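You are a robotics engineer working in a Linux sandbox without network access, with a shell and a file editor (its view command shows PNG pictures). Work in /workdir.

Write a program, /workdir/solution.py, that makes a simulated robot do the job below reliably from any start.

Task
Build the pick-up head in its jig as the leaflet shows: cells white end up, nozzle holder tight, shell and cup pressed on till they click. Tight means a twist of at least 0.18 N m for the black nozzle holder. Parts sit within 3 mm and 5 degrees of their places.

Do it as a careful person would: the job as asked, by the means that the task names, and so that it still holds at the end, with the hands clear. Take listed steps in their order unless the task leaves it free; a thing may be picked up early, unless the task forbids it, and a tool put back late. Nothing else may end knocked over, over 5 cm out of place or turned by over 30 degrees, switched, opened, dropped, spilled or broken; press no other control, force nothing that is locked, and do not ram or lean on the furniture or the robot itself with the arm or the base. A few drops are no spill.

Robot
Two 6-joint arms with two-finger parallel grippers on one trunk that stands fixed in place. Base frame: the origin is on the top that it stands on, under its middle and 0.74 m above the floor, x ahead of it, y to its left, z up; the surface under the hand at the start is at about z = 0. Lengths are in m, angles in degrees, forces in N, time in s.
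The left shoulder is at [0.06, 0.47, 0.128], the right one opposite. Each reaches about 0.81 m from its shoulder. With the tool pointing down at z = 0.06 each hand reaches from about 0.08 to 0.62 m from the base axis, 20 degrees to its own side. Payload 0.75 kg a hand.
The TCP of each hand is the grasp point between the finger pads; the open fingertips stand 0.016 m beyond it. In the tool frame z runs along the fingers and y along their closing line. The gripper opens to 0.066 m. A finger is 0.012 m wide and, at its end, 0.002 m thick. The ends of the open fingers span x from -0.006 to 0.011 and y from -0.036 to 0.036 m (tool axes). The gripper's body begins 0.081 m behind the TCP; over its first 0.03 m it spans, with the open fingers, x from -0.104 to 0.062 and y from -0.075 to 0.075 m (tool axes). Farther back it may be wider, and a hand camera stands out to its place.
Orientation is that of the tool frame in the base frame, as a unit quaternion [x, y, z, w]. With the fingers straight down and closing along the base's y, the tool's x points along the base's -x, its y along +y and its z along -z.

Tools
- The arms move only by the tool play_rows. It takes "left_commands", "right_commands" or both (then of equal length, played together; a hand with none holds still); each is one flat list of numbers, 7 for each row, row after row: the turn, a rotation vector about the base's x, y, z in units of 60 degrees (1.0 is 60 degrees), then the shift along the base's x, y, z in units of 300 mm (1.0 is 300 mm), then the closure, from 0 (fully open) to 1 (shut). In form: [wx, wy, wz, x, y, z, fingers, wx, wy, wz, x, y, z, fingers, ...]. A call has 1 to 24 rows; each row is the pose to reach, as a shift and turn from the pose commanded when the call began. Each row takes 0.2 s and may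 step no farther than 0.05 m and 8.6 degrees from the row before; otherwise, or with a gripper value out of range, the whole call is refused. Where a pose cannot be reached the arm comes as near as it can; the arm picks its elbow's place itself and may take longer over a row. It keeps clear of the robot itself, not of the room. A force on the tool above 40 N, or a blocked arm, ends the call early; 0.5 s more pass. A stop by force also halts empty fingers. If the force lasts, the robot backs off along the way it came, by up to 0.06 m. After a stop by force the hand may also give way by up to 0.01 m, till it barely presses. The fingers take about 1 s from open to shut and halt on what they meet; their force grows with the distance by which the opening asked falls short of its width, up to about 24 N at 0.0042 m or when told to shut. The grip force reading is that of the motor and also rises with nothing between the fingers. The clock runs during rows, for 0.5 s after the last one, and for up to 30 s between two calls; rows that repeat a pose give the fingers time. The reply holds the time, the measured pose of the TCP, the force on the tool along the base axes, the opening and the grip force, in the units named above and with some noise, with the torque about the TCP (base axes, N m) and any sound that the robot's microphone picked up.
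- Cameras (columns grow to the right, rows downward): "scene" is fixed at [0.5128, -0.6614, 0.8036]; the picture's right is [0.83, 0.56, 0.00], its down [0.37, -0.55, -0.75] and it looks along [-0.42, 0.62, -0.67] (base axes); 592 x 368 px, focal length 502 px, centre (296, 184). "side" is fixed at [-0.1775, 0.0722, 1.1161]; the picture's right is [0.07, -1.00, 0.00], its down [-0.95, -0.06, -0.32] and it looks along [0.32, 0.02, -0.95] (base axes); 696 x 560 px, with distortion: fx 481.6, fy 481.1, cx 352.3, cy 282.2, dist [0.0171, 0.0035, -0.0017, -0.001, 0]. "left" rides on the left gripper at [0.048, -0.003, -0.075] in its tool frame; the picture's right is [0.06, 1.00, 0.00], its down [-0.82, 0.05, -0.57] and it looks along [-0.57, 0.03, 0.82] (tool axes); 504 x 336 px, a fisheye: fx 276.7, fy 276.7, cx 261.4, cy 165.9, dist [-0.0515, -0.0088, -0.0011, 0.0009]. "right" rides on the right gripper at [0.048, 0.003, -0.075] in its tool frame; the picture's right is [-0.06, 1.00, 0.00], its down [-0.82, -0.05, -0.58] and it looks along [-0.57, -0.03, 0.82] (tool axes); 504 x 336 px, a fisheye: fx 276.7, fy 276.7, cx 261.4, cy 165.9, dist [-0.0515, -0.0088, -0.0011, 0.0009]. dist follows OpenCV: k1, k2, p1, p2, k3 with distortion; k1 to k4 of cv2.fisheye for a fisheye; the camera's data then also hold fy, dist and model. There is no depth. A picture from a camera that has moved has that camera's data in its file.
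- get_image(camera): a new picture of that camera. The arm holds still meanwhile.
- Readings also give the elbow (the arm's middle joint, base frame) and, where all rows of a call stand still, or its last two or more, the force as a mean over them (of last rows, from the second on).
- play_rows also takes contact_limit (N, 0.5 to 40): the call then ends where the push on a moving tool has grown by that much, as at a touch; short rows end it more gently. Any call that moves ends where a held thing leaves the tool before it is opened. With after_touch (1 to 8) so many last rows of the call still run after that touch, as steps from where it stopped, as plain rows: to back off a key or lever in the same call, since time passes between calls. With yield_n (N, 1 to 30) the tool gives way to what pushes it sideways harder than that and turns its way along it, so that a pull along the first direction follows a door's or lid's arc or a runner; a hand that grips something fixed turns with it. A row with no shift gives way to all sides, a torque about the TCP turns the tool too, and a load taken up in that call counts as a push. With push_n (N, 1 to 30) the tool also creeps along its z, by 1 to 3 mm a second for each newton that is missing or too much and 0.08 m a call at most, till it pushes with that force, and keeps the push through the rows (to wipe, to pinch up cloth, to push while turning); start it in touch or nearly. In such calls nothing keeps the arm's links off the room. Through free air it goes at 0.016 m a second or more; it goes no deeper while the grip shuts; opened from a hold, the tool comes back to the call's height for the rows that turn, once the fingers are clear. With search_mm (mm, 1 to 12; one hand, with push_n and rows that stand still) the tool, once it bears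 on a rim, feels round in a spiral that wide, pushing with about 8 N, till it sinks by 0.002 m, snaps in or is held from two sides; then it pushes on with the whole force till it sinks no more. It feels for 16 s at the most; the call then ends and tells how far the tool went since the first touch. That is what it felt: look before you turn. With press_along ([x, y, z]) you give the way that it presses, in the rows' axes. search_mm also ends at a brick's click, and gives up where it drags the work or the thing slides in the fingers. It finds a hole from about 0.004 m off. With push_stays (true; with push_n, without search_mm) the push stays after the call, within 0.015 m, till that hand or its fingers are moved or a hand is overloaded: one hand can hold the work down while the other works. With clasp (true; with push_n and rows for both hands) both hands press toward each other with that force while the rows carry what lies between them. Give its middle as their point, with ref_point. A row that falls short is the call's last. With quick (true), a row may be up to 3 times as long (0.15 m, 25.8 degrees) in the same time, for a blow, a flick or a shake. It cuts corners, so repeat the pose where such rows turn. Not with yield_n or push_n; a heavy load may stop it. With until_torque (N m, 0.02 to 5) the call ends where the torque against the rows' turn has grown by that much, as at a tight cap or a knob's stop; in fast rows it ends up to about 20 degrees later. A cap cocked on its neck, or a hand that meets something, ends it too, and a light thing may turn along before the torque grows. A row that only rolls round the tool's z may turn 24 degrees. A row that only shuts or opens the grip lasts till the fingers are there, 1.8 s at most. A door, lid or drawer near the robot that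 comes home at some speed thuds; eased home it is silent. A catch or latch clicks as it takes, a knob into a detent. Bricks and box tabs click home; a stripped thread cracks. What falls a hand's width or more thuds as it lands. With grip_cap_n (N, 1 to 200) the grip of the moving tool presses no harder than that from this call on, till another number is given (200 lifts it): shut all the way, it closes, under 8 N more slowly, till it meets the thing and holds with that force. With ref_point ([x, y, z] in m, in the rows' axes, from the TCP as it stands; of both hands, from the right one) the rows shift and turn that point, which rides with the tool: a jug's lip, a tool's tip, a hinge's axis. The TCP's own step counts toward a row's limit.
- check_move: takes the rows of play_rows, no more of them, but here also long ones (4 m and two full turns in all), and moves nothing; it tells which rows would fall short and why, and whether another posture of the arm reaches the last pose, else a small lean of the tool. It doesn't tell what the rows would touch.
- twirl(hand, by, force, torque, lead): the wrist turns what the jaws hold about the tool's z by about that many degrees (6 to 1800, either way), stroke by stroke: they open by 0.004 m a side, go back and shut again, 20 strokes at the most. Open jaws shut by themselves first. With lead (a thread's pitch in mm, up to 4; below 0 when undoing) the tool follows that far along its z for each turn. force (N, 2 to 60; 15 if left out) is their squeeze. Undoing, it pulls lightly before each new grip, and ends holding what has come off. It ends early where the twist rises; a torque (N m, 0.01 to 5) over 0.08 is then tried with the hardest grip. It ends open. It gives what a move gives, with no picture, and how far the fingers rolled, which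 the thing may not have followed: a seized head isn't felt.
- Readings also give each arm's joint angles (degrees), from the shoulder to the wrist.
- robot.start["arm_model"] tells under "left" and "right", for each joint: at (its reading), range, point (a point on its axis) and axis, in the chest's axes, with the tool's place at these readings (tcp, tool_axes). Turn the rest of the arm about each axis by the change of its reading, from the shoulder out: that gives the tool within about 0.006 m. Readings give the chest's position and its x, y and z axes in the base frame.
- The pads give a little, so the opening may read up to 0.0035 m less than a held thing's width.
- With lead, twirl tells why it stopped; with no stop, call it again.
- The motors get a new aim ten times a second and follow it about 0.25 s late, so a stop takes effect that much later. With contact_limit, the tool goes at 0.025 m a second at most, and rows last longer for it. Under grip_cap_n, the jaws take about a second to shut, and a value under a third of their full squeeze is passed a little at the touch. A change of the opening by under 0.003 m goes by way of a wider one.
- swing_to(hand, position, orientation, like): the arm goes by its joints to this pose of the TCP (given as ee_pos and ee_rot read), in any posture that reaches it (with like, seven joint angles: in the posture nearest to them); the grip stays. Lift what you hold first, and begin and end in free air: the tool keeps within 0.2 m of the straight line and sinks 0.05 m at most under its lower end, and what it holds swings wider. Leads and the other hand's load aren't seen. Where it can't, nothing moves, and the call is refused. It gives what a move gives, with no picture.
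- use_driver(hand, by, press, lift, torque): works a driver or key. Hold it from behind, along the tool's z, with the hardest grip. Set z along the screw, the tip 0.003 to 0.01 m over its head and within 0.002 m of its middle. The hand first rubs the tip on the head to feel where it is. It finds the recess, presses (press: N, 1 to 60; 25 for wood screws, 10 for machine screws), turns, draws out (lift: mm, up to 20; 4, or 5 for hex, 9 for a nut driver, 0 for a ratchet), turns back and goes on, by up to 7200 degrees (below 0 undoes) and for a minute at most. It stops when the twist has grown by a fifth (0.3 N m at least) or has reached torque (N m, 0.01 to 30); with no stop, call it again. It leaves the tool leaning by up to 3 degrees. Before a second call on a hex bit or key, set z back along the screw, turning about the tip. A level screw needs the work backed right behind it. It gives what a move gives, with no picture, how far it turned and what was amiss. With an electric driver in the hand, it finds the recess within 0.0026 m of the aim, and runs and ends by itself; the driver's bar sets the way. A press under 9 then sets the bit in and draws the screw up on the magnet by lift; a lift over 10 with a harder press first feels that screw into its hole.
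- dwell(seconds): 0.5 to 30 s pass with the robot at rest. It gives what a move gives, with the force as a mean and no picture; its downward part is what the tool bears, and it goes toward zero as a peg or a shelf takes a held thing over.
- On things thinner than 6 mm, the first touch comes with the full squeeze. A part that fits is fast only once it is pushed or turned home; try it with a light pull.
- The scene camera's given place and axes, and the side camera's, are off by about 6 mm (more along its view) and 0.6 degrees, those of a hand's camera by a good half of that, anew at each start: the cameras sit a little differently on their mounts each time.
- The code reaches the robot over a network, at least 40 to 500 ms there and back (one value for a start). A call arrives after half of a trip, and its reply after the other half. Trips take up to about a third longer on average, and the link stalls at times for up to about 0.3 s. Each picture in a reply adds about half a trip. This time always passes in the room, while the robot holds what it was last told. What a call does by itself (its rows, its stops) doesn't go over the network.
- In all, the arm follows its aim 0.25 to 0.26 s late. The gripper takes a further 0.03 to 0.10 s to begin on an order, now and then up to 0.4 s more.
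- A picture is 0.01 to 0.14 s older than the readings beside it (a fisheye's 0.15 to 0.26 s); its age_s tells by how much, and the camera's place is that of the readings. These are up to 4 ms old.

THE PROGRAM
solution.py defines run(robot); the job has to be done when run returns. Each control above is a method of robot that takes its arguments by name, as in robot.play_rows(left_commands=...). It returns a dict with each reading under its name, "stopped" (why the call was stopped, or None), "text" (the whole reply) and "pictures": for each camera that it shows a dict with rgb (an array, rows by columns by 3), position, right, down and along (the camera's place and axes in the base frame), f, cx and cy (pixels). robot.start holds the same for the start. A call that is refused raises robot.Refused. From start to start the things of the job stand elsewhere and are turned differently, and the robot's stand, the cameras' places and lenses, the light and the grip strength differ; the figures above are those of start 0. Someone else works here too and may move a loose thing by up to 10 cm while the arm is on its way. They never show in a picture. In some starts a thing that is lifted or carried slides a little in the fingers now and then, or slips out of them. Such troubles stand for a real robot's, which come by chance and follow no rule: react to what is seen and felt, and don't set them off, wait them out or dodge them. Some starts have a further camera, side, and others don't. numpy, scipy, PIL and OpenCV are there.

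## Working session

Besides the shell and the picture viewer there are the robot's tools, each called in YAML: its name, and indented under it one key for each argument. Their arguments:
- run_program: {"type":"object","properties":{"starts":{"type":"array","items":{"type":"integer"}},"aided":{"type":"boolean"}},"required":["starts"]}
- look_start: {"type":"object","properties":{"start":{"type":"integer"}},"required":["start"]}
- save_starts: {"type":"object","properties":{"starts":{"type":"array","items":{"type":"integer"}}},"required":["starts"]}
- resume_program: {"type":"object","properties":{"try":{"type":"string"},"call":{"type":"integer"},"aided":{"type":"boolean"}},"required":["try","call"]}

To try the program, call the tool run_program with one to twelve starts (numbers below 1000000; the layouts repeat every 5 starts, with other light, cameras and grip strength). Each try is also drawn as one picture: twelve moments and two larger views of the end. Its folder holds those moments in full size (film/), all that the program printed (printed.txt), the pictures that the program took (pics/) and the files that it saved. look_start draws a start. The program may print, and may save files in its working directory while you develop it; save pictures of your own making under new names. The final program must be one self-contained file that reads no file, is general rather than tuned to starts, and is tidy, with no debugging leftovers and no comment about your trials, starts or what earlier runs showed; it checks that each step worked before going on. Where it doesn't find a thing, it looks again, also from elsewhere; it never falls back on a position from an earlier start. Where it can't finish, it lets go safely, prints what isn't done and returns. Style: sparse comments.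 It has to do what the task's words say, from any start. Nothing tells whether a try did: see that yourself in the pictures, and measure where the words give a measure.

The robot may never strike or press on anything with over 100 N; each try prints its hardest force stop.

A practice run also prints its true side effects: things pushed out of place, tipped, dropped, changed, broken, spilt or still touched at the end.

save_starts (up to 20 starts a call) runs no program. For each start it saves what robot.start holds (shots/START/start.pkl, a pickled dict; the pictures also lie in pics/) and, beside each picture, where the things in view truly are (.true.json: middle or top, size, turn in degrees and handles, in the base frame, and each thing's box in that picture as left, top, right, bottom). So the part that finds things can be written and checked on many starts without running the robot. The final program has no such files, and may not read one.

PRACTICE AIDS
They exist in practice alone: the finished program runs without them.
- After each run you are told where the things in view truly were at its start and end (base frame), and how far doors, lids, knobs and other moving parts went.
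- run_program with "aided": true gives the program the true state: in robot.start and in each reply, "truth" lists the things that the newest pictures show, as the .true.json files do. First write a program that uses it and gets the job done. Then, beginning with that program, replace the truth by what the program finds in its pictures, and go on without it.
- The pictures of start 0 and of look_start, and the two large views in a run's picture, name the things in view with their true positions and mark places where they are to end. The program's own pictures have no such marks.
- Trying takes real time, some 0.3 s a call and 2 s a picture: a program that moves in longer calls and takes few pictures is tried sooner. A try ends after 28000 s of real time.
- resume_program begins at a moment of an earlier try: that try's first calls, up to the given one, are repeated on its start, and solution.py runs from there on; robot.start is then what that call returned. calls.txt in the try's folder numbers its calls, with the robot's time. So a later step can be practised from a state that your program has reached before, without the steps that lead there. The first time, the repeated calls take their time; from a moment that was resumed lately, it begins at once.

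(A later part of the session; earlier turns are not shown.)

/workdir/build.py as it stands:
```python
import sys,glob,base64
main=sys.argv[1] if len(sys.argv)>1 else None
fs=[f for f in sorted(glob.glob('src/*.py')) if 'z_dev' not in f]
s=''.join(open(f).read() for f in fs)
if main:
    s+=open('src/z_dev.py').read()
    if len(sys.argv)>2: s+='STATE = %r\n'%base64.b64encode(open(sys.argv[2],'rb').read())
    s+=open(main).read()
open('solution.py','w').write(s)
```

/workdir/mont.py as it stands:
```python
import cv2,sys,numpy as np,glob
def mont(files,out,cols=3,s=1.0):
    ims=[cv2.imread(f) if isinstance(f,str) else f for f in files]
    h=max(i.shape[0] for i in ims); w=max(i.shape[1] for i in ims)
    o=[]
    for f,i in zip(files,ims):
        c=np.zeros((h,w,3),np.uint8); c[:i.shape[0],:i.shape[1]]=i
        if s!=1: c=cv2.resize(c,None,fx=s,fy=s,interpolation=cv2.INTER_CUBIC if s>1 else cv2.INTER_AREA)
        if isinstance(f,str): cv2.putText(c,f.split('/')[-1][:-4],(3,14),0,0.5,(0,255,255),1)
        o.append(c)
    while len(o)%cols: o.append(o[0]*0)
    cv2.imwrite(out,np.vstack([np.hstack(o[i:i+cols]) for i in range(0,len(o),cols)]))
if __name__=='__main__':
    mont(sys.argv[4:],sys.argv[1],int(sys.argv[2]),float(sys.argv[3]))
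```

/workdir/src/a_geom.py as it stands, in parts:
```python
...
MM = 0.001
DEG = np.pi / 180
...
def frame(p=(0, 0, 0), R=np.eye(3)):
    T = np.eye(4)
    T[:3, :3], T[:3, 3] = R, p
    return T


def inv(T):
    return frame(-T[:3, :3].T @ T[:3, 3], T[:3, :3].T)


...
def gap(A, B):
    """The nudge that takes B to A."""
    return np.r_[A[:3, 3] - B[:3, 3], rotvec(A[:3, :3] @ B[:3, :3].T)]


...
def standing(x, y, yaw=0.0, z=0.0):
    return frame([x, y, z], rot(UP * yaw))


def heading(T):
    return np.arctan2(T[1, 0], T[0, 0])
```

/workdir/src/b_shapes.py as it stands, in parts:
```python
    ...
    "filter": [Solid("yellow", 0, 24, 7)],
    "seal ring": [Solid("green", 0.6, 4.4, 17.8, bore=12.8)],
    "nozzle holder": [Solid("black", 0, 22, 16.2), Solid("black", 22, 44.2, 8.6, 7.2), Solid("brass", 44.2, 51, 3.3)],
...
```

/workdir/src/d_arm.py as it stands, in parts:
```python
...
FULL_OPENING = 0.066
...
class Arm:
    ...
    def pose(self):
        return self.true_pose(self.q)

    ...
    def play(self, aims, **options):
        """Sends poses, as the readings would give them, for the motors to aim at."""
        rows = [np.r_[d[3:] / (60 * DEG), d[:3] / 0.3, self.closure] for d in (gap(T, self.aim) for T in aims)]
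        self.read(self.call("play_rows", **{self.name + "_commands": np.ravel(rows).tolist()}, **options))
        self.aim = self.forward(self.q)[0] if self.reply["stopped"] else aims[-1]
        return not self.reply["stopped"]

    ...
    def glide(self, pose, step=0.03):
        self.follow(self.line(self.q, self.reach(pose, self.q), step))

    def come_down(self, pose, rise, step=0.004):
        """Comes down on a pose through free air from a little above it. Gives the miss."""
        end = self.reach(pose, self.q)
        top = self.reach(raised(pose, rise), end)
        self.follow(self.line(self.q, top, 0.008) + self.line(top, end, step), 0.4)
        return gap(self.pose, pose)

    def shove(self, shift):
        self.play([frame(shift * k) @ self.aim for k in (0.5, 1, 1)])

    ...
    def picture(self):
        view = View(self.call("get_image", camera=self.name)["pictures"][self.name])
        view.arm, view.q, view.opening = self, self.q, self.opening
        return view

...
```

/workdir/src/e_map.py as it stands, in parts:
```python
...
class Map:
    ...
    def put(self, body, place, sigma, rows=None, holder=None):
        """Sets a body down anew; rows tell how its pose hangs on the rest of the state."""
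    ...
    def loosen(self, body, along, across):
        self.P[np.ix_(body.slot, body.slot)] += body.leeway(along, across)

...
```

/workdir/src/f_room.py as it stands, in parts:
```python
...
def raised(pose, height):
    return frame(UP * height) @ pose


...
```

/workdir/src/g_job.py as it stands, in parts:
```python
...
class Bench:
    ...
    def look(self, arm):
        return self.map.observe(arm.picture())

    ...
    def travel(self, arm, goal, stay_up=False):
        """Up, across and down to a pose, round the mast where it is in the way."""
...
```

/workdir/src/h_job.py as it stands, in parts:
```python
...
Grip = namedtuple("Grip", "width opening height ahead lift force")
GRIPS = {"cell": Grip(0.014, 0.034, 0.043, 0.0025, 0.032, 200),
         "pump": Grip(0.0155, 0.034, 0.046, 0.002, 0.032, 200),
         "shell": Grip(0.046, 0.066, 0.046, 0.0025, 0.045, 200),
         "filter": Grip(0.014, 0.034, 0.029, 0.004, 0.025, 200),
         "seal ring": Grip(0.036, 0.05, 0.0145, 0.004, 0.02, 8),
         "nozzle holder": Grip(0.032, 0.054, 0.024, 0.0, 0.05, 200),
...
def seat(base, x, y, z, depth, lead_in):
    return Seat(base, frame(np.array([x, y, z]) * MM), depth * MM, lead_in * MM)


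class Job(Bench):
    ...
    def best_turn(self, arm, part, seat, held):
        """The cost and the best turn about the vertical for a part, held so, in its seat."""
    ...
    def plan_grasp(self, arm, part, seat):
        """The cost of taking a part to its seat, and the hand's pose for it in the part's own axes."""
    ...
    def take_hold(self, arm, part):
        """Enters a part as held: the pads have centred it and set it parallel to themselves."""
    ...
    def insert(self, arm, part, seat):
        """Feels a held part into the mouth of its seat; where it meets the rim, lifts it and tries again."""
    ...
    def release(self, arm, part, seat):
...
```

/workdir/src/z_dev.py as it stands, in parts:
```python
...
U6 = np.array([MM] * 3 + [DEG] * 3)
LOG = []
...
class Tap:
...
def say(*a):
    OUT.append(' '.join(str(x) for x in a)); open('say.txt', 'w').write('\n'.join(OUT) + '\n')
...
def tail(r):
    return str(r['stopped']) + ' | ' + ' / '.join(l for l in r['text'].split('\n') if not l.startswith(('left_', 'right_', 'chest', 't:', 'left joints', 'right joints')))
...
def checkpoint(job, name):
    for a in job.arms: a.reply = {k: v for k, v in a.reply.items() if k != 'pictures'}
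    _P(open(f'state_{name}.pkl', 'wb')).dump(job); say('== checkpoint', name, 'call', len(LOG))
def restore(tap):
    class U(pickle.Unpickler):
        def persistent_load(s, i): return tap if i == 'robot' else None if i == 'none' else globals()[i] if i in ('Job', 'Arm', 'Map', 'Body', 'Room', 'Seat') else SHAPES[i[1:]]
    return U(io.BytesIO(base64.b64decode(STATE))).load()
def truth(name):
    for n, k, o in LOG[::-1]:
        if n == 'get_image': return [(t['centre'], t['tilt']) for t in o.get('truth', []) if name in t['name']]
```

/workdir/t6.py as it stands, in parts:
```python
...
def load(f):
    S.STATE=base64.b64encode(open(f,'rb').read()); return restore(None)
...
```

View /workdir/v/a.png

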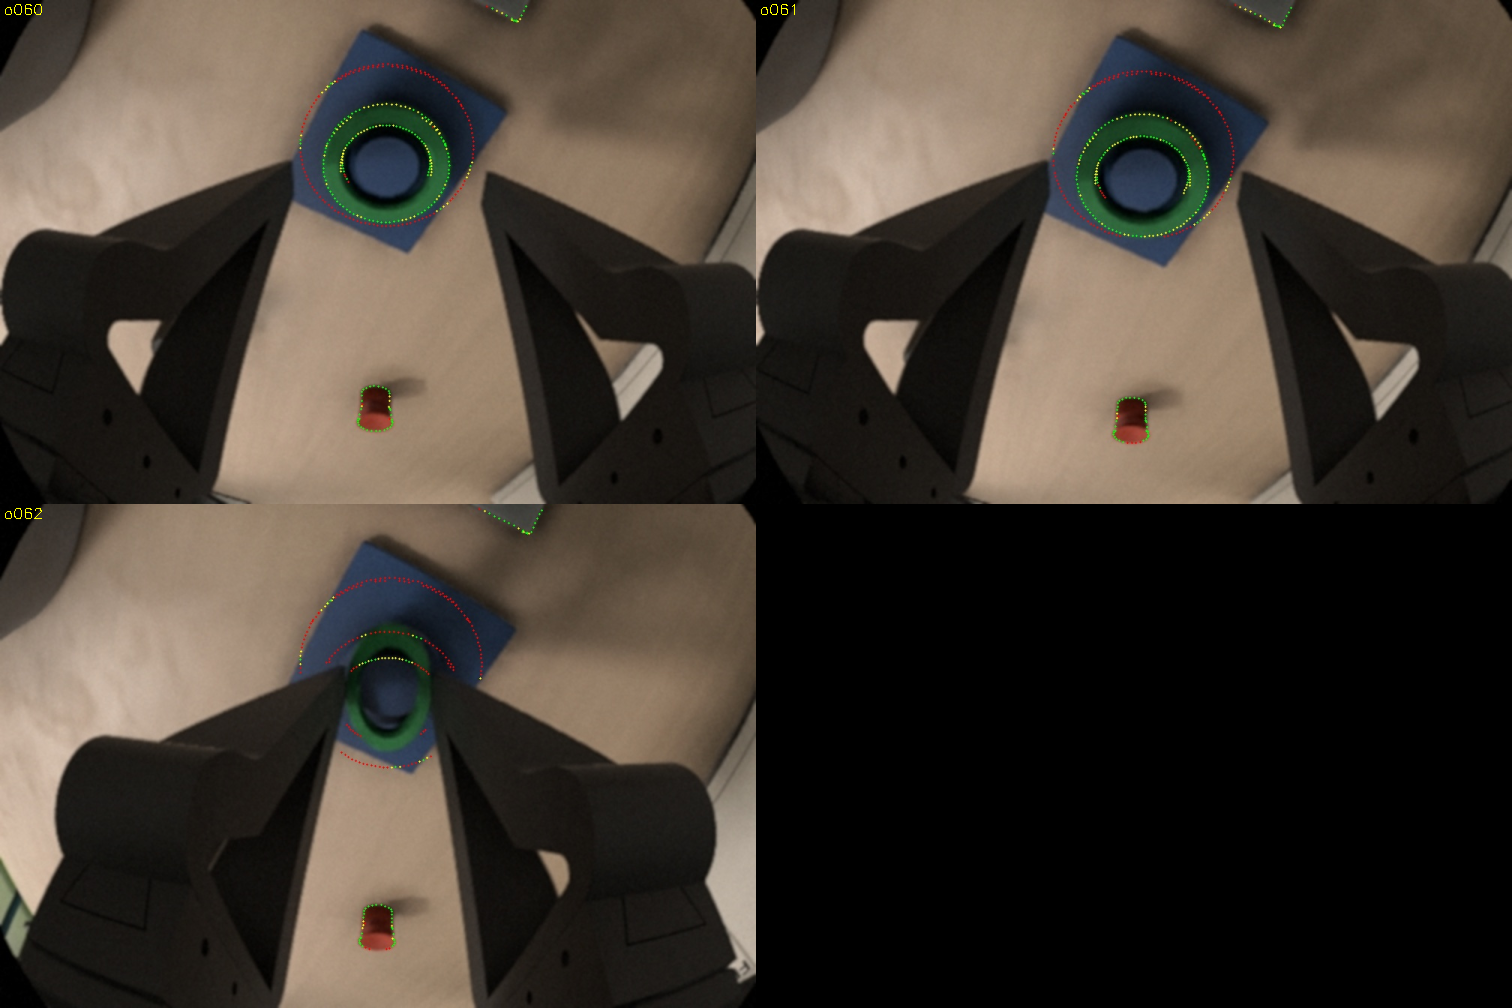

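```bash
cd /workdir; python3 - <<'E'
import pickle
s,L=pickle.load(open('runs/017_start0/log.pkl','rb'))
for i in (207,208,209,211):
    n,k,o=L[i]; print(i+1,n,{a:(len(b)//7 if isinstance(b,list) else b) for a,b in k.items()}); print(o['text'][-700:] if i>207 else '')
E
cat > x_ring.py <<'E'
def run(robot):
    tap = Tap(robot)
    try:
        job = restore(tap); part = job.ring; shell = job.shell
        s = seat(shell, 0, 0, 56.1, 12, 8)
        grip = GRIPS[part.kind]
        cost, hold, arm = min((job.plan_grasp(arm, part, s) + (arm,) for arm in job.arms), key=lambda p: p[0])
        arm.closure = 1 - grip.opening / FULL_OPENING
        job.travel(arm, raised(part.pose @ hold, grip.lift + 0.01), stay_up=True); job.look(arm)
        job.travel(arm, raised(part.pose @ hold, grip.lift)); job.look(arm)
        for _ in range(3):
            miss = arm.come_down(raised(part.pose @ hold, 0.001), 0.01); say('at', miss / U6)
            if np.linalg.norm(miss[:3] * [1, 1, 0.7]) < 1.3 * MM: break
        job.look(arm)
        arm.grip(0.034); say('grip', arm.opening, arm.reply['left_grip_force'], tail(arm.reply))
        job.take_hold(arm, part); job.look(arm)
        arm.play([arm.aim] * 10); say('wait', arm.opening, arm.reply['left_grip_force'], tail(arm.reply))
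        arm.glide(raised(arm.pose, 0.03), 0.004); say('lift', arm.opening, arm.reply['left_grip_force'], tail(arm.reply))
        job.look(arm); say(truth('ring'))
        arm.play([arm.aim] * 10); say('wait', arm.opening, arm.reply['left_grip_force'], tail(arm.reply))
        job.look(arm); say(truth('ring'))
        say(job.insert(arm, part, s)); say(arm.opening)
        job.look(arm); say(truth('ring'))
        job.release(arm, part, s)
    finally: pickle.dump((robot.start, LOG), open('log.pkl', 'wb'))
E
python3 build.py x_ring.py runs/017_start0/state_ring.pkl
```

```text
208 play_rows {'left_commands': 5}

209 play_rows {'left_commands': 3, 'grip_cap_n': 8}
ce: [-0.06, 0.56, 2.27]
left_wrist_torque: [0.02, -0.1, -0.01]
left_opening: 0.0352
left_grip_force: 7.5
left_joint angles: [77.5, 39.1, 0.0, 72.0, -3.5, 71.9, 2.9]
left_elbow: [0.1109, 0.24, 0.3231]
right_ee_pos: [0.2814, -0.3799, 0.2858]
right_ee_rot: [-0.258, 0.966, 0.0, 0.011]
right_wrist_force: [0.4, 0.2, 1.1]
right_mean force: [-0.04, -0.07, -0.03]
right_wrist_torque: [0.0, 0.01, 0.0]
right_opening: 0.066
right_grip_force: 0.0
right_joint angles: [22.3, -22.4, 0.0, 101.4, -0.2, 99.9, -7.7]
right_elbow: [0.005, -0.493, 0.428]
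left joints allow a turn about the tool's z of: [170.0, -170.0]
chest position: [-0.0, -0.0, 0.128]
chest axes: [[1.0, 0.0, 0.0], [0.0, 1.0, 0.0], [0.0, 0.0, 1.0]]
210 play_rows {'left_commands': 7}
 0.789, 0.042, -0.005]
left_wrist_force: [-0.1, -0.3, -3.9]
left_wrist_torque: [-0.12, -0.04, 0.02]
left_opening: 0.0225
left_grip_force: 3.5
left_joint angles: [77.5, 38.3, 0.0, 70.6, -3.4, 74.6, 2.9]
left_elbow: [0.11, 0.2429, 0.3271]
right_ee_pos: [0.2814, -0.3799, 0.2858]
right_ee_rot: [-0.258, 0.966, 0.0, 0.011]
right_wrist_force: [-0.9, 0.5, 0.5]
right_wrist_torque: [0.02, 0.02, 0.01]
right_opening: 0.066
right_grip_force: 0.0
right_joint angles: [22.3, -22.4, 0.0, 101.4, -0.2, 99.9, -7.7]
right_elbow: [0.005, -0.493, 0.428]
left joints allow a turn about the tool's z of: [170.0, -170.0]
chest position: [-0.0, -0.0, 0.128]
chest axes: [[1.0, 0.0, 0.0], [0.0, 1.0, 0.0], [0.0, 0.0, 1.0]]
212 play_rows {'left_commands': 11}
pening: 0.007
left_grip_force: 0.0
left_joint angles: [78.1, 17.3, 0.0, 86.3, -3.8, 80.0, 4.9]
left_elbow: [0.09, 0.3272, 0.397]
right_ee_pos: [0.2814, -0.3799, 0.2858]
right_ee_rot: [-0.258, 0.966, 0.0, 0.011]
right_wrist_force: [-0.1, -0.8, -0.1]
right_wrist_torque: [0.02, -0.02, -0.02]
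right_opening: 0.066
right_grip_force: 0.1
right_joint angles: [22.3, -22.4, 0.0, 101.4, -0.2, 99.9, -7.7]
right_elbow: [0.005, -0.493, 0.428]
left joints allow a turn about the tool's z of: [180.0, -170.0]
chest position: [-0.0, -0.0, 0.128]
chest axes: [[1.0, 0.0, 0.0], [0.0, 1.0, 0.0], [0.0, 0.0, 1.0]]
stopped in row 11 (left hand): the held thing left the tool; the commanded pose is now the measured one
```

resume_program:
  try: "017_start0"
  call: 201
  aided: true

```text
start 0: the program crashed; ended at 322 s after 12 calls; force stops 0; side effects: ph seal is still touched; picture: runs/018_start0/film.png
truly, at the start (base frame, m): purple cell middle [0.015, 0.256, 0.029], turned 103.0 degrees; purple cell middle [0.026, 0.212, 0.029], turned 103.0 degrees; small air pump middle [0.036, 0.168, 0.03], turned 103.0 degrees; yellow filter middle [0.046, 0.124, 0.016], turned 103.0 degrees; green seal ring middle [0.171, -0.023, 0.015], turned 82.0 degrees; white shell middle [0.164, 0.212, 0.035], turned -95.0 degrees; black nozzle holder middle [0.117, -0.131, 0.026], turned 128.0 degrees; red suction cup middle [0.211, -0.146, 0.009], turned 115.0 degrees; leaflet middle [0.439, -0.53, 0.133], turned -90.0 degrees; white sample box right lid wing middle [0.201, -0.499, 0.002], turned to 0.0 degrees (shut 90.0, open 0.0); white sample box right back ear middle [0.212, -0.6, 0.002], turned to 0.0 degrees (shut 90.0, open 0.0); white sample box right side middle [0.212, -0.702, 0.002], turned to -0.0 degrees (shut 90.0, open 0.0); white sample box lid middle [0.1, -0.502, 0.002], turned to -0.0 degrees (shut 90.0, open 0.0); white sample box lid flap middle [0.1, -0.41, 0.002], turned to 0.0 degrees (shut 90.0, open 0.0); white sample box back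 wall middle [0.1, -0.599, 0.002], turned to -0.0 degrees (shut 90.0, open 0.0); grey end plate middle [0.14, 0.09, 0.018], turned -90.0 degrees
truly, at the end (base frame, m): purple cell middle [0.15, 0.08, 0.039], turned 132.0 degrees; purple cell middle [0.149, 0.099, 0.039], turned 123.0 degrees; small air pump middle [0.13, 0.09, 0.04], turned -146.0 degrees; yellow filter middle [0.139, 0.09, 0.088], turned 119.0 degrees; green seal ring middle [0.17, -0.022, 0.015], turned 82.0 degrees; white shell middle [0.14, 0.09, 0.055], turned -90.0 degrees; black nozzle holder middle [0.117, -0.131, 0.026], turned 128.0 degrees; red suction cup middle [0.211, -0.146, 0.009], turned 115.0 degrees; seal rest middle [0.17, -0.022, 0.008], turned -98.0 degrees; grey end plate middle [0.14, 0.09, 0.018], turned -90.0 degrees; leaflet middle [0.425, -0.046, 0.133], turned -83.0 degrees; parts block middle [0.031, 0.193, 0.007], turned -77.0 degrees; leaflet middle [0.439, -0.53, 0.133], turned -90.0 degrees; white sample box right lid wing middle [0.201, -0.499, 0.002], turned to 0.0 degrees (shut 90.0, open 0.0); white sample box lid flap middle [0.1, -0.41, 0.002], turned to 0.0 degrees (shut 90.0, open 0.0); white sample box lid middle [0.1, -0.502, 0.002], turned to -0.0 degrees (shut 90.0, open 0.0)
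truly, parts that move: white sample box right lid wing turns from 90 (shut) to 0 (open) degrees: 0 at the start, 0 to 0 on the way, 0 at the end; white sample box right back ear turns from 90 (shut) to 0 (open) degrees: 0 at the start, 0 to 0 on the way, 0 at the end; white sample box right side turns from 90 (shut) to 0 (open) degrees: -0 at the start, -0 to -0 on the way, -0 at the end; white sample box lid turns from 90 (shut) to 0 (open) degrees: -0 at the start, -0 to -0 on the way, -0 at the end; white sample box lid flap turns from 90 (shut) to 0 (open) degrees: 0 at the start, 0 to 0 on the way, 0 at the end; white sample box back wall turns from 90 (shut) to 0 (open) degrees: -0 at the start, -0 to -0 on the way, -0 at the end; white sample box left back ear turns from 90 (shut) to 0 (open) degrees: 0 at the start, 0 to 0 on the way, 0 at the end
Traceback (most recent call last):
  File "solution.py", line 1316, in run
    arm.glide(raised(arm.pose, 0.03), 0.004); say('lift', arm.opening, arm.reply['left_grip_force'], tail(arm.reply))
    ~~~~~~~~~^^^^^^^^^^^^^^^^^^^^^^^^^^^^^^^
  File "solution.py", line 490, in glide
    self.follow(self.line(self.q, self.reach(pose, self.q), step))
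    ~~~~~~~~~~~^^^^^^^^^^^^^^^^^^^^^^^^^^^^^^^^^^^^^^^^^^^^^^^^^^^
  File "solution.py", line 480, in follow
    raise Trouble(f"the {self.name} arm was {self.reply['stopped']}")
<run_path>.Trouble: the left arm was stopped in row 4 (left hand): the held thing left the tool; the commanded pose is now the measured one
```

```bash
cd /workdir; cat runs/018_start0/say.txt | cut -c1-260; ls runs/018_start0; python3 - <<'E'
import pickle
s,L=pickle.load(open('runs/018_start0/log.pkl','rb'))
for i,(n,k,o) in enumerate(L):
    print(i+1,n,o.get('t'),o.get('left_opening'),o.get('left_grip_force'),o.get('left_ee_pos'),o.get('left_wrist_force'),o['stopped'], k.get('left_commands',[0])[-1])
E
python3 mont.py v/a.png 2 0.75 runs/018_start0/o00[3-4].jpg runs/018_start0/film/1[01]*
```

```text
 look1 c2 [-1.09  0.26  0.34  0.02  0.01  0.12] jig:0.65 seal:0.94 cup:0.97 
 look2 c4 [-1.02 -0.18 -0.18  0.14 -0.13 -0.02] jig:0.53 seal:0.82 cup:0.98 
at [-0.23  1.99 -0.7  -0.1  -0.1   0.03]
at [-0.04  1.47 -4.37  0.31 -0.11  0.03]
at [-0.72 -1.72  0.78 -0.07  0.17 -0.11]
 look3 c8 [ 0.09 -0.33 -0.26 -0.03  0.01 -0.01] jig:0.80 seal:0.83 cup:0.87 
grip 0.0352 9.2 None | 
 look4 c10 [-0.01 -0.04 -0.12  0.02  0.03 -0.  ] seal:0.82 jig:0.90 cup:0.83 held [ 6.69  0.02 15.34] [ 0.05 -0.08]
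wait 0.0352 9.0 None | 
calls.txt
film
film.png
log.pkl
o001.jpg
o002.jpg
o003.jpg
o004.jpg
pics
printed.txt
say.txt
solution.py
1 play_rows 306.2 0.0498 0.1 [0.1796, -0.0196, 0.0881] [-2.0, 9.1, -1.7] None 0.24242424242424243
2 get_image None None None None None None 0
3 play_rows 309.1 0.0498 0.0 [0.1815, -0.021, 0.0372] [-0.3, -1.1, 2.5] None 0.24242424242424243
4 get_image None None None None None None 0
5 play_rows 311.3 0.0498 0.1 [0.1809, -0.0197, 0.0199] [-0.1, -1.3, 2.3] None 0.24242424242424243
6 play_rows 313.3 0.0498 0.1 [0.1811, -0.0202, 0.0163] [-1.4, 4.4, 0.7] None 0.24242424242424243
7 play_rows 315.2 0.0498 0.0 [0.1804, -0.0234, 0.0213] [0.2, -1.4, 2.2] None 0.24242424242424243
8 get_image None None None None None None 0
9 play_rows 317.2 0.0352 9.2 [0.1807, -0.0234, 0.0209] [-0.1, -2.9, 8.7] None 0.48484848484848486
10 get_image None None None None None None 0
11 play_rows 320.4 0.0352 9.0 [0.1807, -0.0235, 0.0209] [1.5, -2.1, 6.8] None 0.48484848484848486
12 play_rows 321.8 0.037 0.1 [0.1808, -0.0229, 0.0252] [0.0, 0.4, 0.4] stopped in row 4 (left hand): the held thing left the tool; the commanded pose is now the measured one 0.48484848484848486
```

View /workdir/v/a.png

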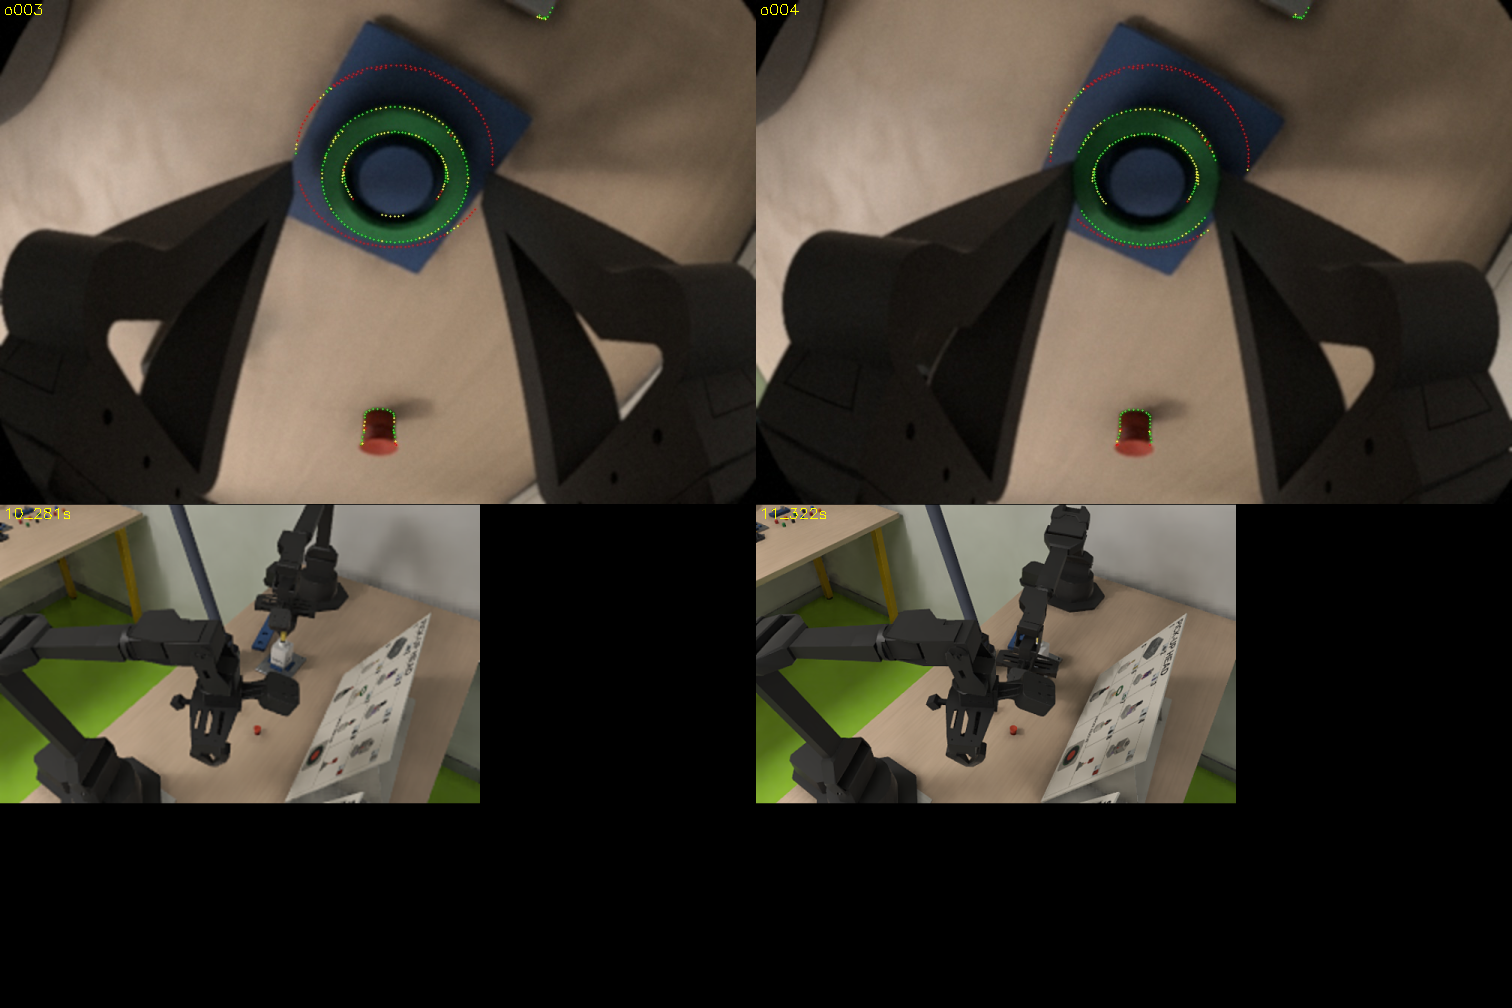

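```bash
cd /workdir; cat > x_ring.py <<'E'
def run(robot):
    tap = Tap(robot)
    try:
        job = restore(tap); part = job.ring; shell = job.shell
        s = seat(shell, 0, 0, 56.1, 12, 8)
        grip = GRIPS[part.kind]
        cost, hold, arm = min((job.plan_grasp(arm, part, s) + (arm,) for arm in job.arms), key=lambda p: p[0])
        def st(t): say(t, arm.reply['t'], arm.opening, arm.reply['left_grip_force'], arm.pose[:3, 3] / MM, arm.force, tail(arm.reply))
        arm.closure = 1 - grip.opening / FULL_OPENING
        job.travel(arm, raised(part.pose @ hold, grip.lift + 0.01), stay_up=True); job.look(arm)
        job.travel(arm, raised(part.pose @ hold, grip.lift)); job.look(arm)
        for _ in range(4):
            miss = arm.come_down(raised(part.pose @ hold, -0.001), 0.01); say('at', miss / U6)
            if np.linalg.norm(miss[:3] * [1, 1, 0.7]) < 1.3 * MM: break
        job.look(arm)
        arm.grip(0.029); st('grip')
        for k in range(14):
            arm.play([raised(arm.aim, 0.002)]); st('up')
            if k % 2: arm.picture(); say(truth('ring'))
        for k in range(4):
            arm.play([arm.aim] * 10); st('wait')
        arm.picture(); say(truth('ring'))
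    finally: pickle.dump((robot.start, LOG), open('log.pkl', 'wb'))
E
python3 build.py x_ring.py runs/017_start0/state_ring.pkl
```

```text
(no output)
```

resume_program:
  try: "017_start0"
  call: 201
  aided: true

```text
start 0: the program ran to its end; ended at 344 s after 36 calls; force stops 0; side effects: ph seal is still touched; picture: runs/019_start0/film.png
truly, at the start (base frame, m): purple cell middle [0.015, 0.256, 0.029], turned 103.0 degrees; purple cell middle [0.026, 0.212, 0.029], turned 103.0 degrees; small air pump middle [0.036, 0.168, 0.03], turned 103.0 degrees; yellow filter middle [0.046, 0.124, 0.016], turned 103.0 degrees; green seal ring middle [0.171, -0.023, 0.015], turned 82.0 degrees; white shell middle [0.164, 0.212, 0.035], turned -95.0 degrees; black nozzle holder middle [0.117, -0.131, 0.026], turned 128.0 degrees; red suction cup middle [0.211, -0.146, 0.009], turned 115.0 degrees; leaflet middle [0.439, -0.53, 0.133], turned -90.0 degrees; white sample box right lid wing middle [0.201, -0.499, 0.002], turned to 0.0 degrees (shut 90.0, open 0.0); white sample box right back ear middle [0.212, -0.6, 0.002], turned to 0.0 degrees (shut 90.0, open 0.0); white sample box right side middle [0.212, -0.702, 0.002], turned to -0.0 degrees (shut 90.0, open 0.0); white sample box lid middle [0.1, -0.502, 0.002], turned to -0.0 degrees (shut 90.0, open 0.0); white sample box lid flap middle [0.1, -0.41, 0.002], turned to 0.0 degrees (shut 90.0, open 0.0); white sample box back wall middle [0.1, -0.599, 0.002], turned to -0.0 degrees (shut 90.0, open 0.0); grey end plate middle [0.14, 0.09, 0.018], turned -90.0 degrees
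truly, at the end (base frame, m): green seal ring middle [0.171, -0.018, 0.017], turned 76.0 degrees; white shell middle [0.14, 0.09, 0.055], turned -90.0 degrees; black nozzle holder middle [0.117, -0.131, 0.026], turned 128.0 degrees; red suction cup middle [0.211, -0.146, 0.009], turned 115.0 degrees; seal rest middle [0.171, -0.02, 0.008], turned -98.0 degrees; grey end plate middle [0.14, 0.09, 0.018], turned -90.0 degrees; leaflet middle [0.425, -0.046, 0.133], turned -83.0 degrees; parts block middle [0.031, 0.193, 0.007], turned -77.0 degrees; leaflet middle [0.439, -0.53, 0.133], turned -90.0 degrees; white sample box right lid wing middle [0.201, -0.499, 0.002], turned to 0.0 degrees (shut 90.0, open 0.0); white sample box lid flap middle [0.1, -0.41, 0.002], turned to 0.0 degrees (shut 90.0, open 0.0); white sample box lid middle [0.1, -0.502, 0.002], turned to -0.0 degrees (shut 90.0, open 0.0); white sample box right back ear middle [0.212, -0.6, 0.002], turned to 0.0 degrees (shut 90.0, open 0.0); white sample box back wall middle [0.1, -0.599, 0.002], turned to -0.0 degrees (shut 90.0, open 0.0); white sample box right side middle [0.212, -0.702, 0.002], turned to -0.0 degrees (shut 90.0, open 0.0)
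truly, parts that move: white sample box right lid wing turns from 90 (shut) to 0 (open) degrees: 0 at the start, 0 to 0 on the way, 0 at the end; white sample box right back ear turns from 90 (shut) to 0 (open) degrees: 0 at the start, 0 to 0 on the way, 0 at the end; white sample box right side turns from 90 (shut) to 0 (open) degrees: -0 at the start, -0 to -0 on the way, -0 at the end; white sample box lid turns from 90 (shut) to 0 (open) degrees: -0 at the start, -0 to -0 on the way, -0 at the end; white sample box lid flap turns from 90 (shut) to 0 (open) degrees: 0 at the start, 0 to 0 on the way, 0 at the end; white sample box back wall turns from 90 (shut) to 0 (open) degrees: -0 at the start, -0 to -0 on the way, -0 at the end
```

```bash
cd /workdir; cat runs/019_start0/say.txt | cut -c1-200; ls runs/019_start0/pics | tail -24 | tr '\n' ' '
```

```text
 look1 c2 [-1.13  0.08  0.27  0.02  0.01  0.22] jig:0.94 seal:0.90 cup:0.97 
 look2 c4 [-0.69 -0.2  -0.51  0.11 -0.09 -0.09] jig:0.94 seal:0.84 cup:0.98 
at [-0.07  2.03 -0.74  0.19  0.    0.12]
at [ 0.04  1.01 -3.06  0.34  0.02 -0.2 ]
at [ 0.78 -1.46 -0.15 -0.13 -0.05  0.1 ]
at [ 0.63  0.44 -0.95  0.28 -0.06  0.03]
 look3 c9 [-0.27 -0.13 -0.18  0.04 -0.04  0.03] jig:0.92 seal:0.79 cup:0.95 
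grip 317.7 0.0348 23.4 [178.67 -29.37  22.48] [-0.4  1.6  2.3] None | 
up 318.6 0.0348 23.2 [178.44 -28.58  22.75] [0.  1.5 1.2] None | 
up 319.5 0.0348 23.5 [178.32 -28.08  22.51] [-0.1 -1.7  0.4] None | 
[([0.171, -0.021, 0.015], 0)]
up 320.6 0.0348 23.1 [178.1  -27.19  22.48] [-1.1  0.9 -0.8] None | 
up 321.5 0.0348 23.9 [177.87 -26.3   22.85] [-0.6  0.4 -2.3] None | 
[([0.171, -0.02, 0.015], 1)]
up 322.6 0.0348 23.8 [177.63 -25.8   22.79] [-1.2  0.6 -1.7] None | 
up 323.5 0.0348 23.1 [177.5  -25.21  23.97] [-1.2  3.2 -3. ] None | 
[([0.17, -0.018, 0.016], 1)]
up 325.2 0.0295 14.6 [177.37 -24.49  24.63] [-0.4 -1.1 -2.7] None | 
up 326.6 0.0348 23.8 [176.95 -24.48  25.33] [ 0.8 -3.7 -1.1] None | 
[([0.171, -0.019, 0.016], 3)]
up 327.7 0.0328 21.0 [176.83 -23.99  25.7 ] [-0.3 -0.9 -2.9] None | 
up 329.1 0.0348 14.3 [176.82 -24.08  26.5 ] [ 0.4 -2.7 -2.6] None | 
[([0.17, -0.019, 0.015], 0)]
up 330.3 0.034 17.3 [176.61 -23.97  27.7 ] [ 0.   0.2 -3.8] None | 
up 331.1 0.0293 5.4 [176.67 -23.85  29.68] [ 0.2  0.4 -4.3] None | 
[([0.17, -0.019, 0.016], 1)]
up 332.3 0.032 13.1 [176.86 -23.44  31.27] [-1.   4.1 -0.4] stopped in row 1 (left hand): the held thing left the tool; the commanded pose is now the measured one | stopped in row 1 (left hand): the h
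up 333.2 0.0348 23.9 [176.98 -24.14  31.2 ] [ 0.5 -4.9 -0.2] None | 
[([0.171, -0.019, 0.017], 10)]
wait 336.2 0.035 23.6 [176.96 -23.64  31.17] [ 0.7 -3.7 -0.4] None | 
wait 338.8 0.035 24.0 [176.86 -23.34  31.17] [ 0.  -2.9 -1. ] None | 
wait 341.5 0.035 24.3 [176.86 -23.14  31.27] [ 1.3 -3.2 -0.4] None | 
wait 344.2 0.035 23.6 [176.85 -22.84  31.37] [ 0.3 -3.3  0.2] None | 
[([0.171, -0.018, 0.017], 10)]
238_left.json 238_left.png 240_left.json 240_left.png 242_left.json 242_left.png 247_left.json 247_left.png 252_left.json 252_left.png 255_left.json 255_left.png 258_left.json 258_left.png 261_left.json 261_left.png 264_left.json 264_left.png 267_left.json 267_left.png 271_left.json 271_left.png 276_left.json 276_left.png 
```

```bash
cd /workdir; python3 - <<'E'
import cv2,numpy as np,glob
from mont import mont
fs=['runs/019_start0/pics/%d_left.png'%i for i in (240,242,267,276)]
ims=[cv2.convertScaleAbs(cv2.imread(f)[20:190,170:370],alpha=2.0) for f in fs]
mont(ims,'v/a.png',2,3.5)
E
```

```text
(no output)
```

View /workdir/v/a.png

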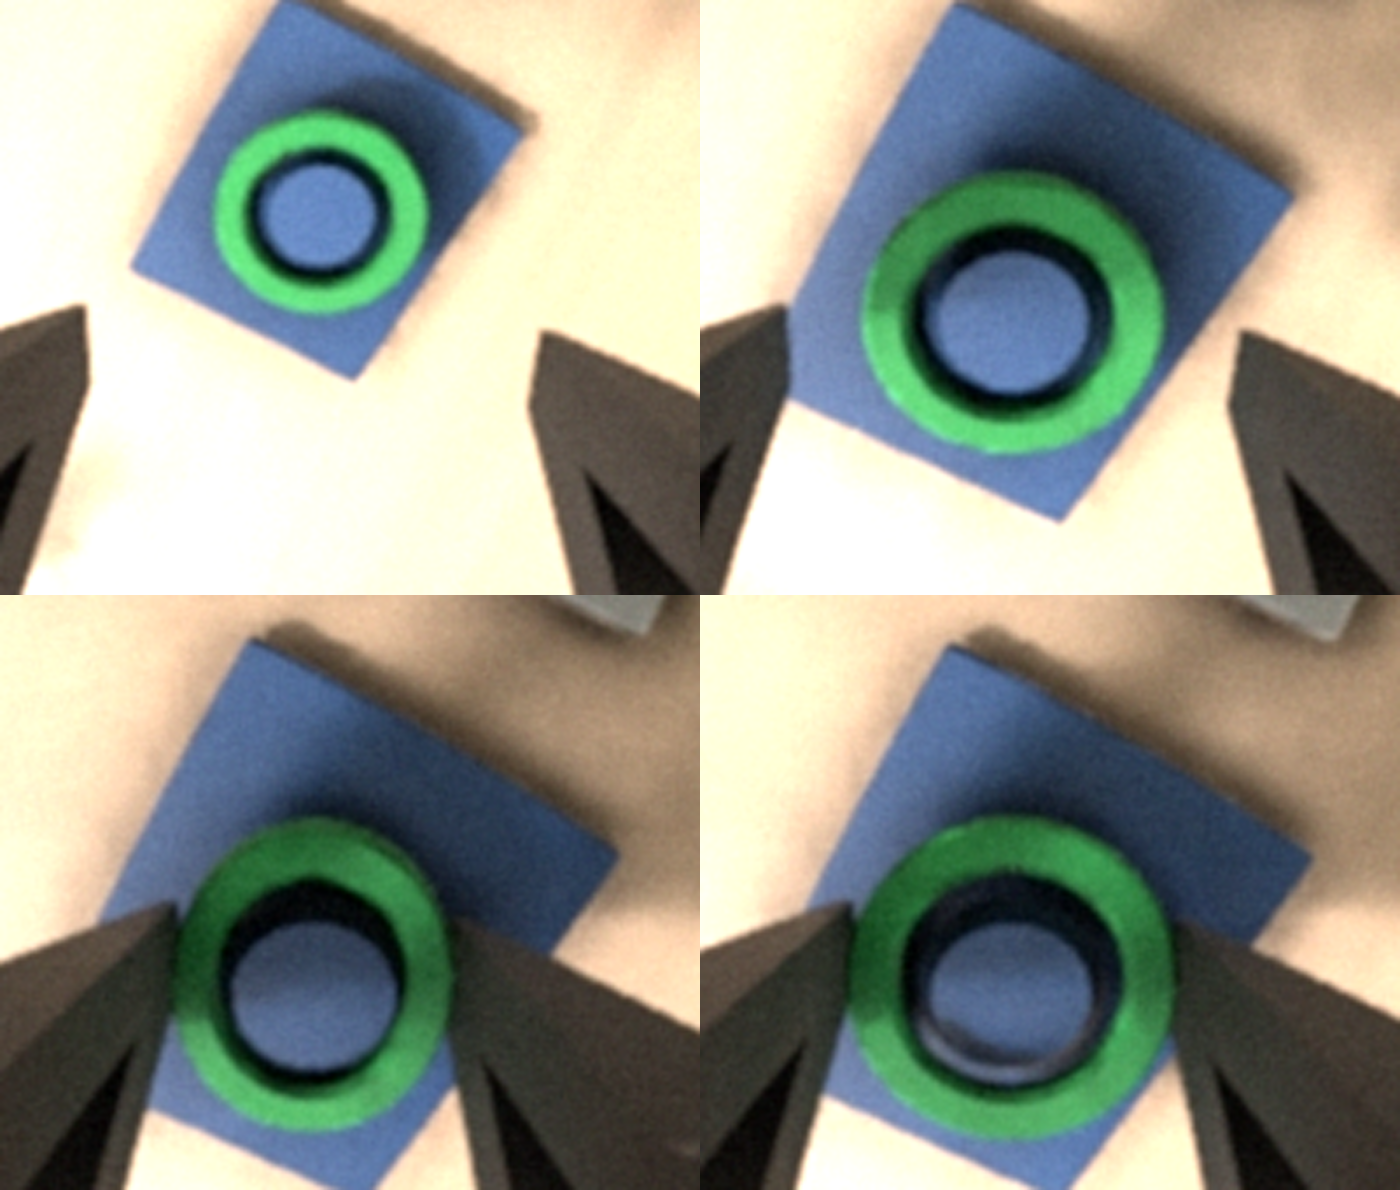

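```bash
cd /workdir; cat > x_ring.py <<'E'
def run(robot):
    tap = Tap(robot)
    try:
        job = restore(tap); part = job.ring; shell = job.shell
        s = seat(shell, 0, 0, 56.1, 14, 8)
        GRIPS[part.kind] = grip = Grip(0.006, 0.066, 0.0165, 0.0047, 0.02, 200)
        cost, hold, arm = min((job.plan_grasp(arm, part, s) + (arm,) for arm in job.arms), key=lambda p: p[0])
        say(cost, arm.name, heading(part.pose @ hold) / DEG + 180)
        hold = hold @ frame([0, -0.0148, 0])
        def st(t): say(t, arm.reply['t'], arm.opening, arm.reply['left_grip_force'], arm.pose[:3, 3] / MM, arm.force, tail(arm.reply))
        arm.closure = 0
        wide = hold @ frame([0, 0.004, 0.001])
        job.travel(arm, raised(part.pose @ wide, grip.lift + 0.01), stay_up=True); job.look(arm)
        job.travel(arm, raised(part.pose @ wide, grip.lift)); job.look(arm)
        for _ in range(4):
            miss = arm.come_down(part.pose @ wide, 0.01); say('at', miss / U6)
            if np.linalg.norm(miss[:3]) < 2.3 * MM: break
        job.look(arm)
        arm.grip(0.042); st('push')
        part.place = frame(arm.pose[:3, 1] * -0.0076) @ part.place; job.map.loosen(part, 2, 1)
        job.look(arm); say(truth('ring'), truth('rest'))
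        arm.glide(raised(arm.pose, 0.025), 0.008)
        arm.closure = 1 - 0.011 / FULL_OPENING
        arm.come_down(raised(part.pose @ hold, 0.013), 0.008); job.look(arm)
        for _ in range(4):
            miss = arm.come_down(raised(part.pose @ hold, 0.011), 0.006); say('hover', miss / U6)
            if np.hypot(*miss[:2]) < 1.2 * MM: break
        job.look(arm)
        free = arm.force[2]
        for _ in range(30):
            miss = gap(arm.pose, part.pose @ hold)[:3]
            say('  step', miss / MM, arm.force, tail(arm.reply))
            if miss[2] < 0.001 or arm.force[2] > free + 3: break
            arm.shove(np.r_[-0.5 * miss[:2] * (miss[2] > 0.003), -0.0015])
        job.look(arm); say(truth('ring'), truth('rest'))
        arm.grip(0); st('grip')
        held = inv(arm.pose) @ part.pose; say(held[:3, 3] / MM)
        held[1, 3] = 0.0148
        job.map.put(part, held, np.zeros(6), holder=arm); job.map.loosen(part, 1, 0.7); arm.load = part
        arm.glide(raised(arm.pose, 0.03), 0.004); st('lift')
        job.look(arm); say(truth('ring'), truth('rest'))
        cost, turn = job.best_turn(arm, part, s, part.place)
        def hand(h): return raised(s.base.pose @ s.place @ standing(0, 0, turn), s.depth + h) @ inv(part.place)
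        job.travel(arm, hand(0.02), stay_up=True); job.look(arm)
        arm.glide(hand(0.022), 0.008); job.look(arm)
        checkpoint(job, 'over')
        for _ in range(4):
            miss = arm.come_down(hand(0.016), 0.006); say('hover', miss / U6)
            if np.hypot(*miss[:2]) < 1.2 * MM: break
        job.look(arm)
        free = arm.force[2]
        for _ in range(30):
            miss = gap(arm.pose, hand(0))[:3]
            say('  step', miss / MM, arm.force, tail(arm.reply))
            if miss[2] < -0.001 or arm.force[2] > free + 3: break
            arm.shove(np.r_[-0.5 * miss[:2], -0.0015])
        job.look(arm); say(truth('ring'), truth('filter'))
        arm.grip(0.01); st('open'); arm.picture(); say(truth('ring'), truth('filter'))
        arm.glide(raised(arm.pose, 0.03), 0.006); arm.picture(); say(truth('ring'), truth('filter'))
    finally: pickle.dump((robot.start, LOG), open('log.pkl', 'wb'))
E
sed -i 's/Solid("green", 0.6, 4.4, 17.8, bore=12.8)/Solid("green", 0, 5, 17.8, bore=12.8)/' src/b_shapes.py
python3 build.py x_ring.py runs/017_start0/state_ring.pkl
```

```text
(no output)
```

resume_program:
  try: "017_start0"
  call: 201
  aided: true

```text
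start 0: the program ran to its end; ended at 372 s after 55 calls; force stops 0; side effects: none; picture: runs/020_start0/film.png
truly, at the start (base frame, m): purple cell middle [0.015, 0.256, 0.029], turned 103.0 degrees; purple cell middle [0.026, 0.212, 0.029], turned 103.0 degrees; small air pump middle [0.036, 0.168, 0.03], turned 103.0 degrees; yellow filter middle [0.046, 0.124, 0.016], turned 103.0 degrees; green seal ring middle [0.171, -0.023, 0.015], turned 82.0 degrees; white shell middle [0.164, 0.212, 0.035], turned -95.0 degrees; black nozzle holder middle [0.117, -0.131, 0.026], turned 128.0 degrees; red suction cup middle [0.211, -0.146, 0.009], turned 115.0 degrees; leaflet middle [0.439, -0.53, 0.133], turned -90.0 degrees; white sample box right lid wing middle [0.201, -0.499, 0.002], turned to 0.0 degrees (shut 90.0, open 0.0); white sample box right back ear middle [0.212, -0.6, 0.002], turned to 0.0 degrees (shut 90.0, open 0.0); white sample box right side middle [0.212, -0.702, 0.002], turned to -0.0 degrees (shut 90.0, open 0.0); white sample box lid middle [0.1, -0.502, 0.002], turned to -0.0 degrees (shut 90.0, open 0.0); white sample box lid flap middle [0.1, -0.41, 0.002], turned to 0.0 degrees (shut 90.0, open 0.0); white sample box back wall middle [0.1, -0.599, 0.002], turned to -0.0 degrees (shut 90.0, open 0.0); grey end plate middle [0.14, 0.09, 0.018], turned -90.0 degrees
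truly, at the end (base frame, m): yellow filter middle [0.14, 0.091, 0.088], turned 119.0 degrees; green seal ring middle [0.163, -0.024, 0.015], turned 95.0 degrees; white shell middle [0.14, 0.09, 0.055], turned -90.0 degrees; black nozzle holder middle [0.117, -0.131, 0.026], turned 128.0 degrees; red suction cup middle [0.211, -0.146, 0.009], turned 115.0 degrees; grey end plate middle [0.14, 0.09, 0.018], turned -90.0 degrees; seal rest middle [0.169, -0.025, 0.008], turned -96.0 degrees; parts block middle [0.031, 0.193, 0.007], turned -77.0 degrees; leaflet middle [0.439, -0.53, 0.133], turned -90.0 degrees; white sample box right lid wing middle [0.201, -0.499, 0.002], turned to 0.0 degrees (shut 90.0, open 0.0); leaflet middle [0.425, -0.046, 0.133], turned -83.0 degrees; white sample box lid flap middle [0.1, -0.41, 0.002], turned to 0.0 degrees (shut 90.0, open 0.0); white sample box lid middle [0.1, -0.502, 0.002], turned to -0.0 degrees (shut 90.0, open 0.0); white sample box right back ear middle [0.212, -0.6, 0.002], turned to 0.0 degrees (shut 90.0, open 0.0); white sample box back wall middle [0.1, -0.599, 0.002], turned to -0.0 degrees (shut 90.0, open 0.0); white sample box right side middle [0.212, -0.702, 0.002], turned to -0.0 degrees (shut 90.0, open 0.0)
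truly, parts that move: white sample box right lid wing turns from 90 (shut) to 0 (open) degrees: 0 at the start, 0 to 0 on the way, 0 at the end; white sample box right back ear turns from 90 (shut) to 0 (open) degrees: 0 at the start, 0 to 0 on the way, 0 at the end; white sample box right side turns from 90 (shut) to 0 (open) degrees: -0 at the start, -0 to -0 on the way, -0 at the end; white sample box lid turns from 90 (shut) to 0 (open) degrees: -0 at the start, -0 to -0 on the way, -0 at the end; white sample box lid flap turns from 90 (shut) to 0 (open) degrees: 0 at the start, 0 to 0 on the way, 0 at the end; white sample box back wall turns from 90 (shut) to 0 (open) degrees: -0 at the start, -0 to -0 on the way, -0 at the end
```

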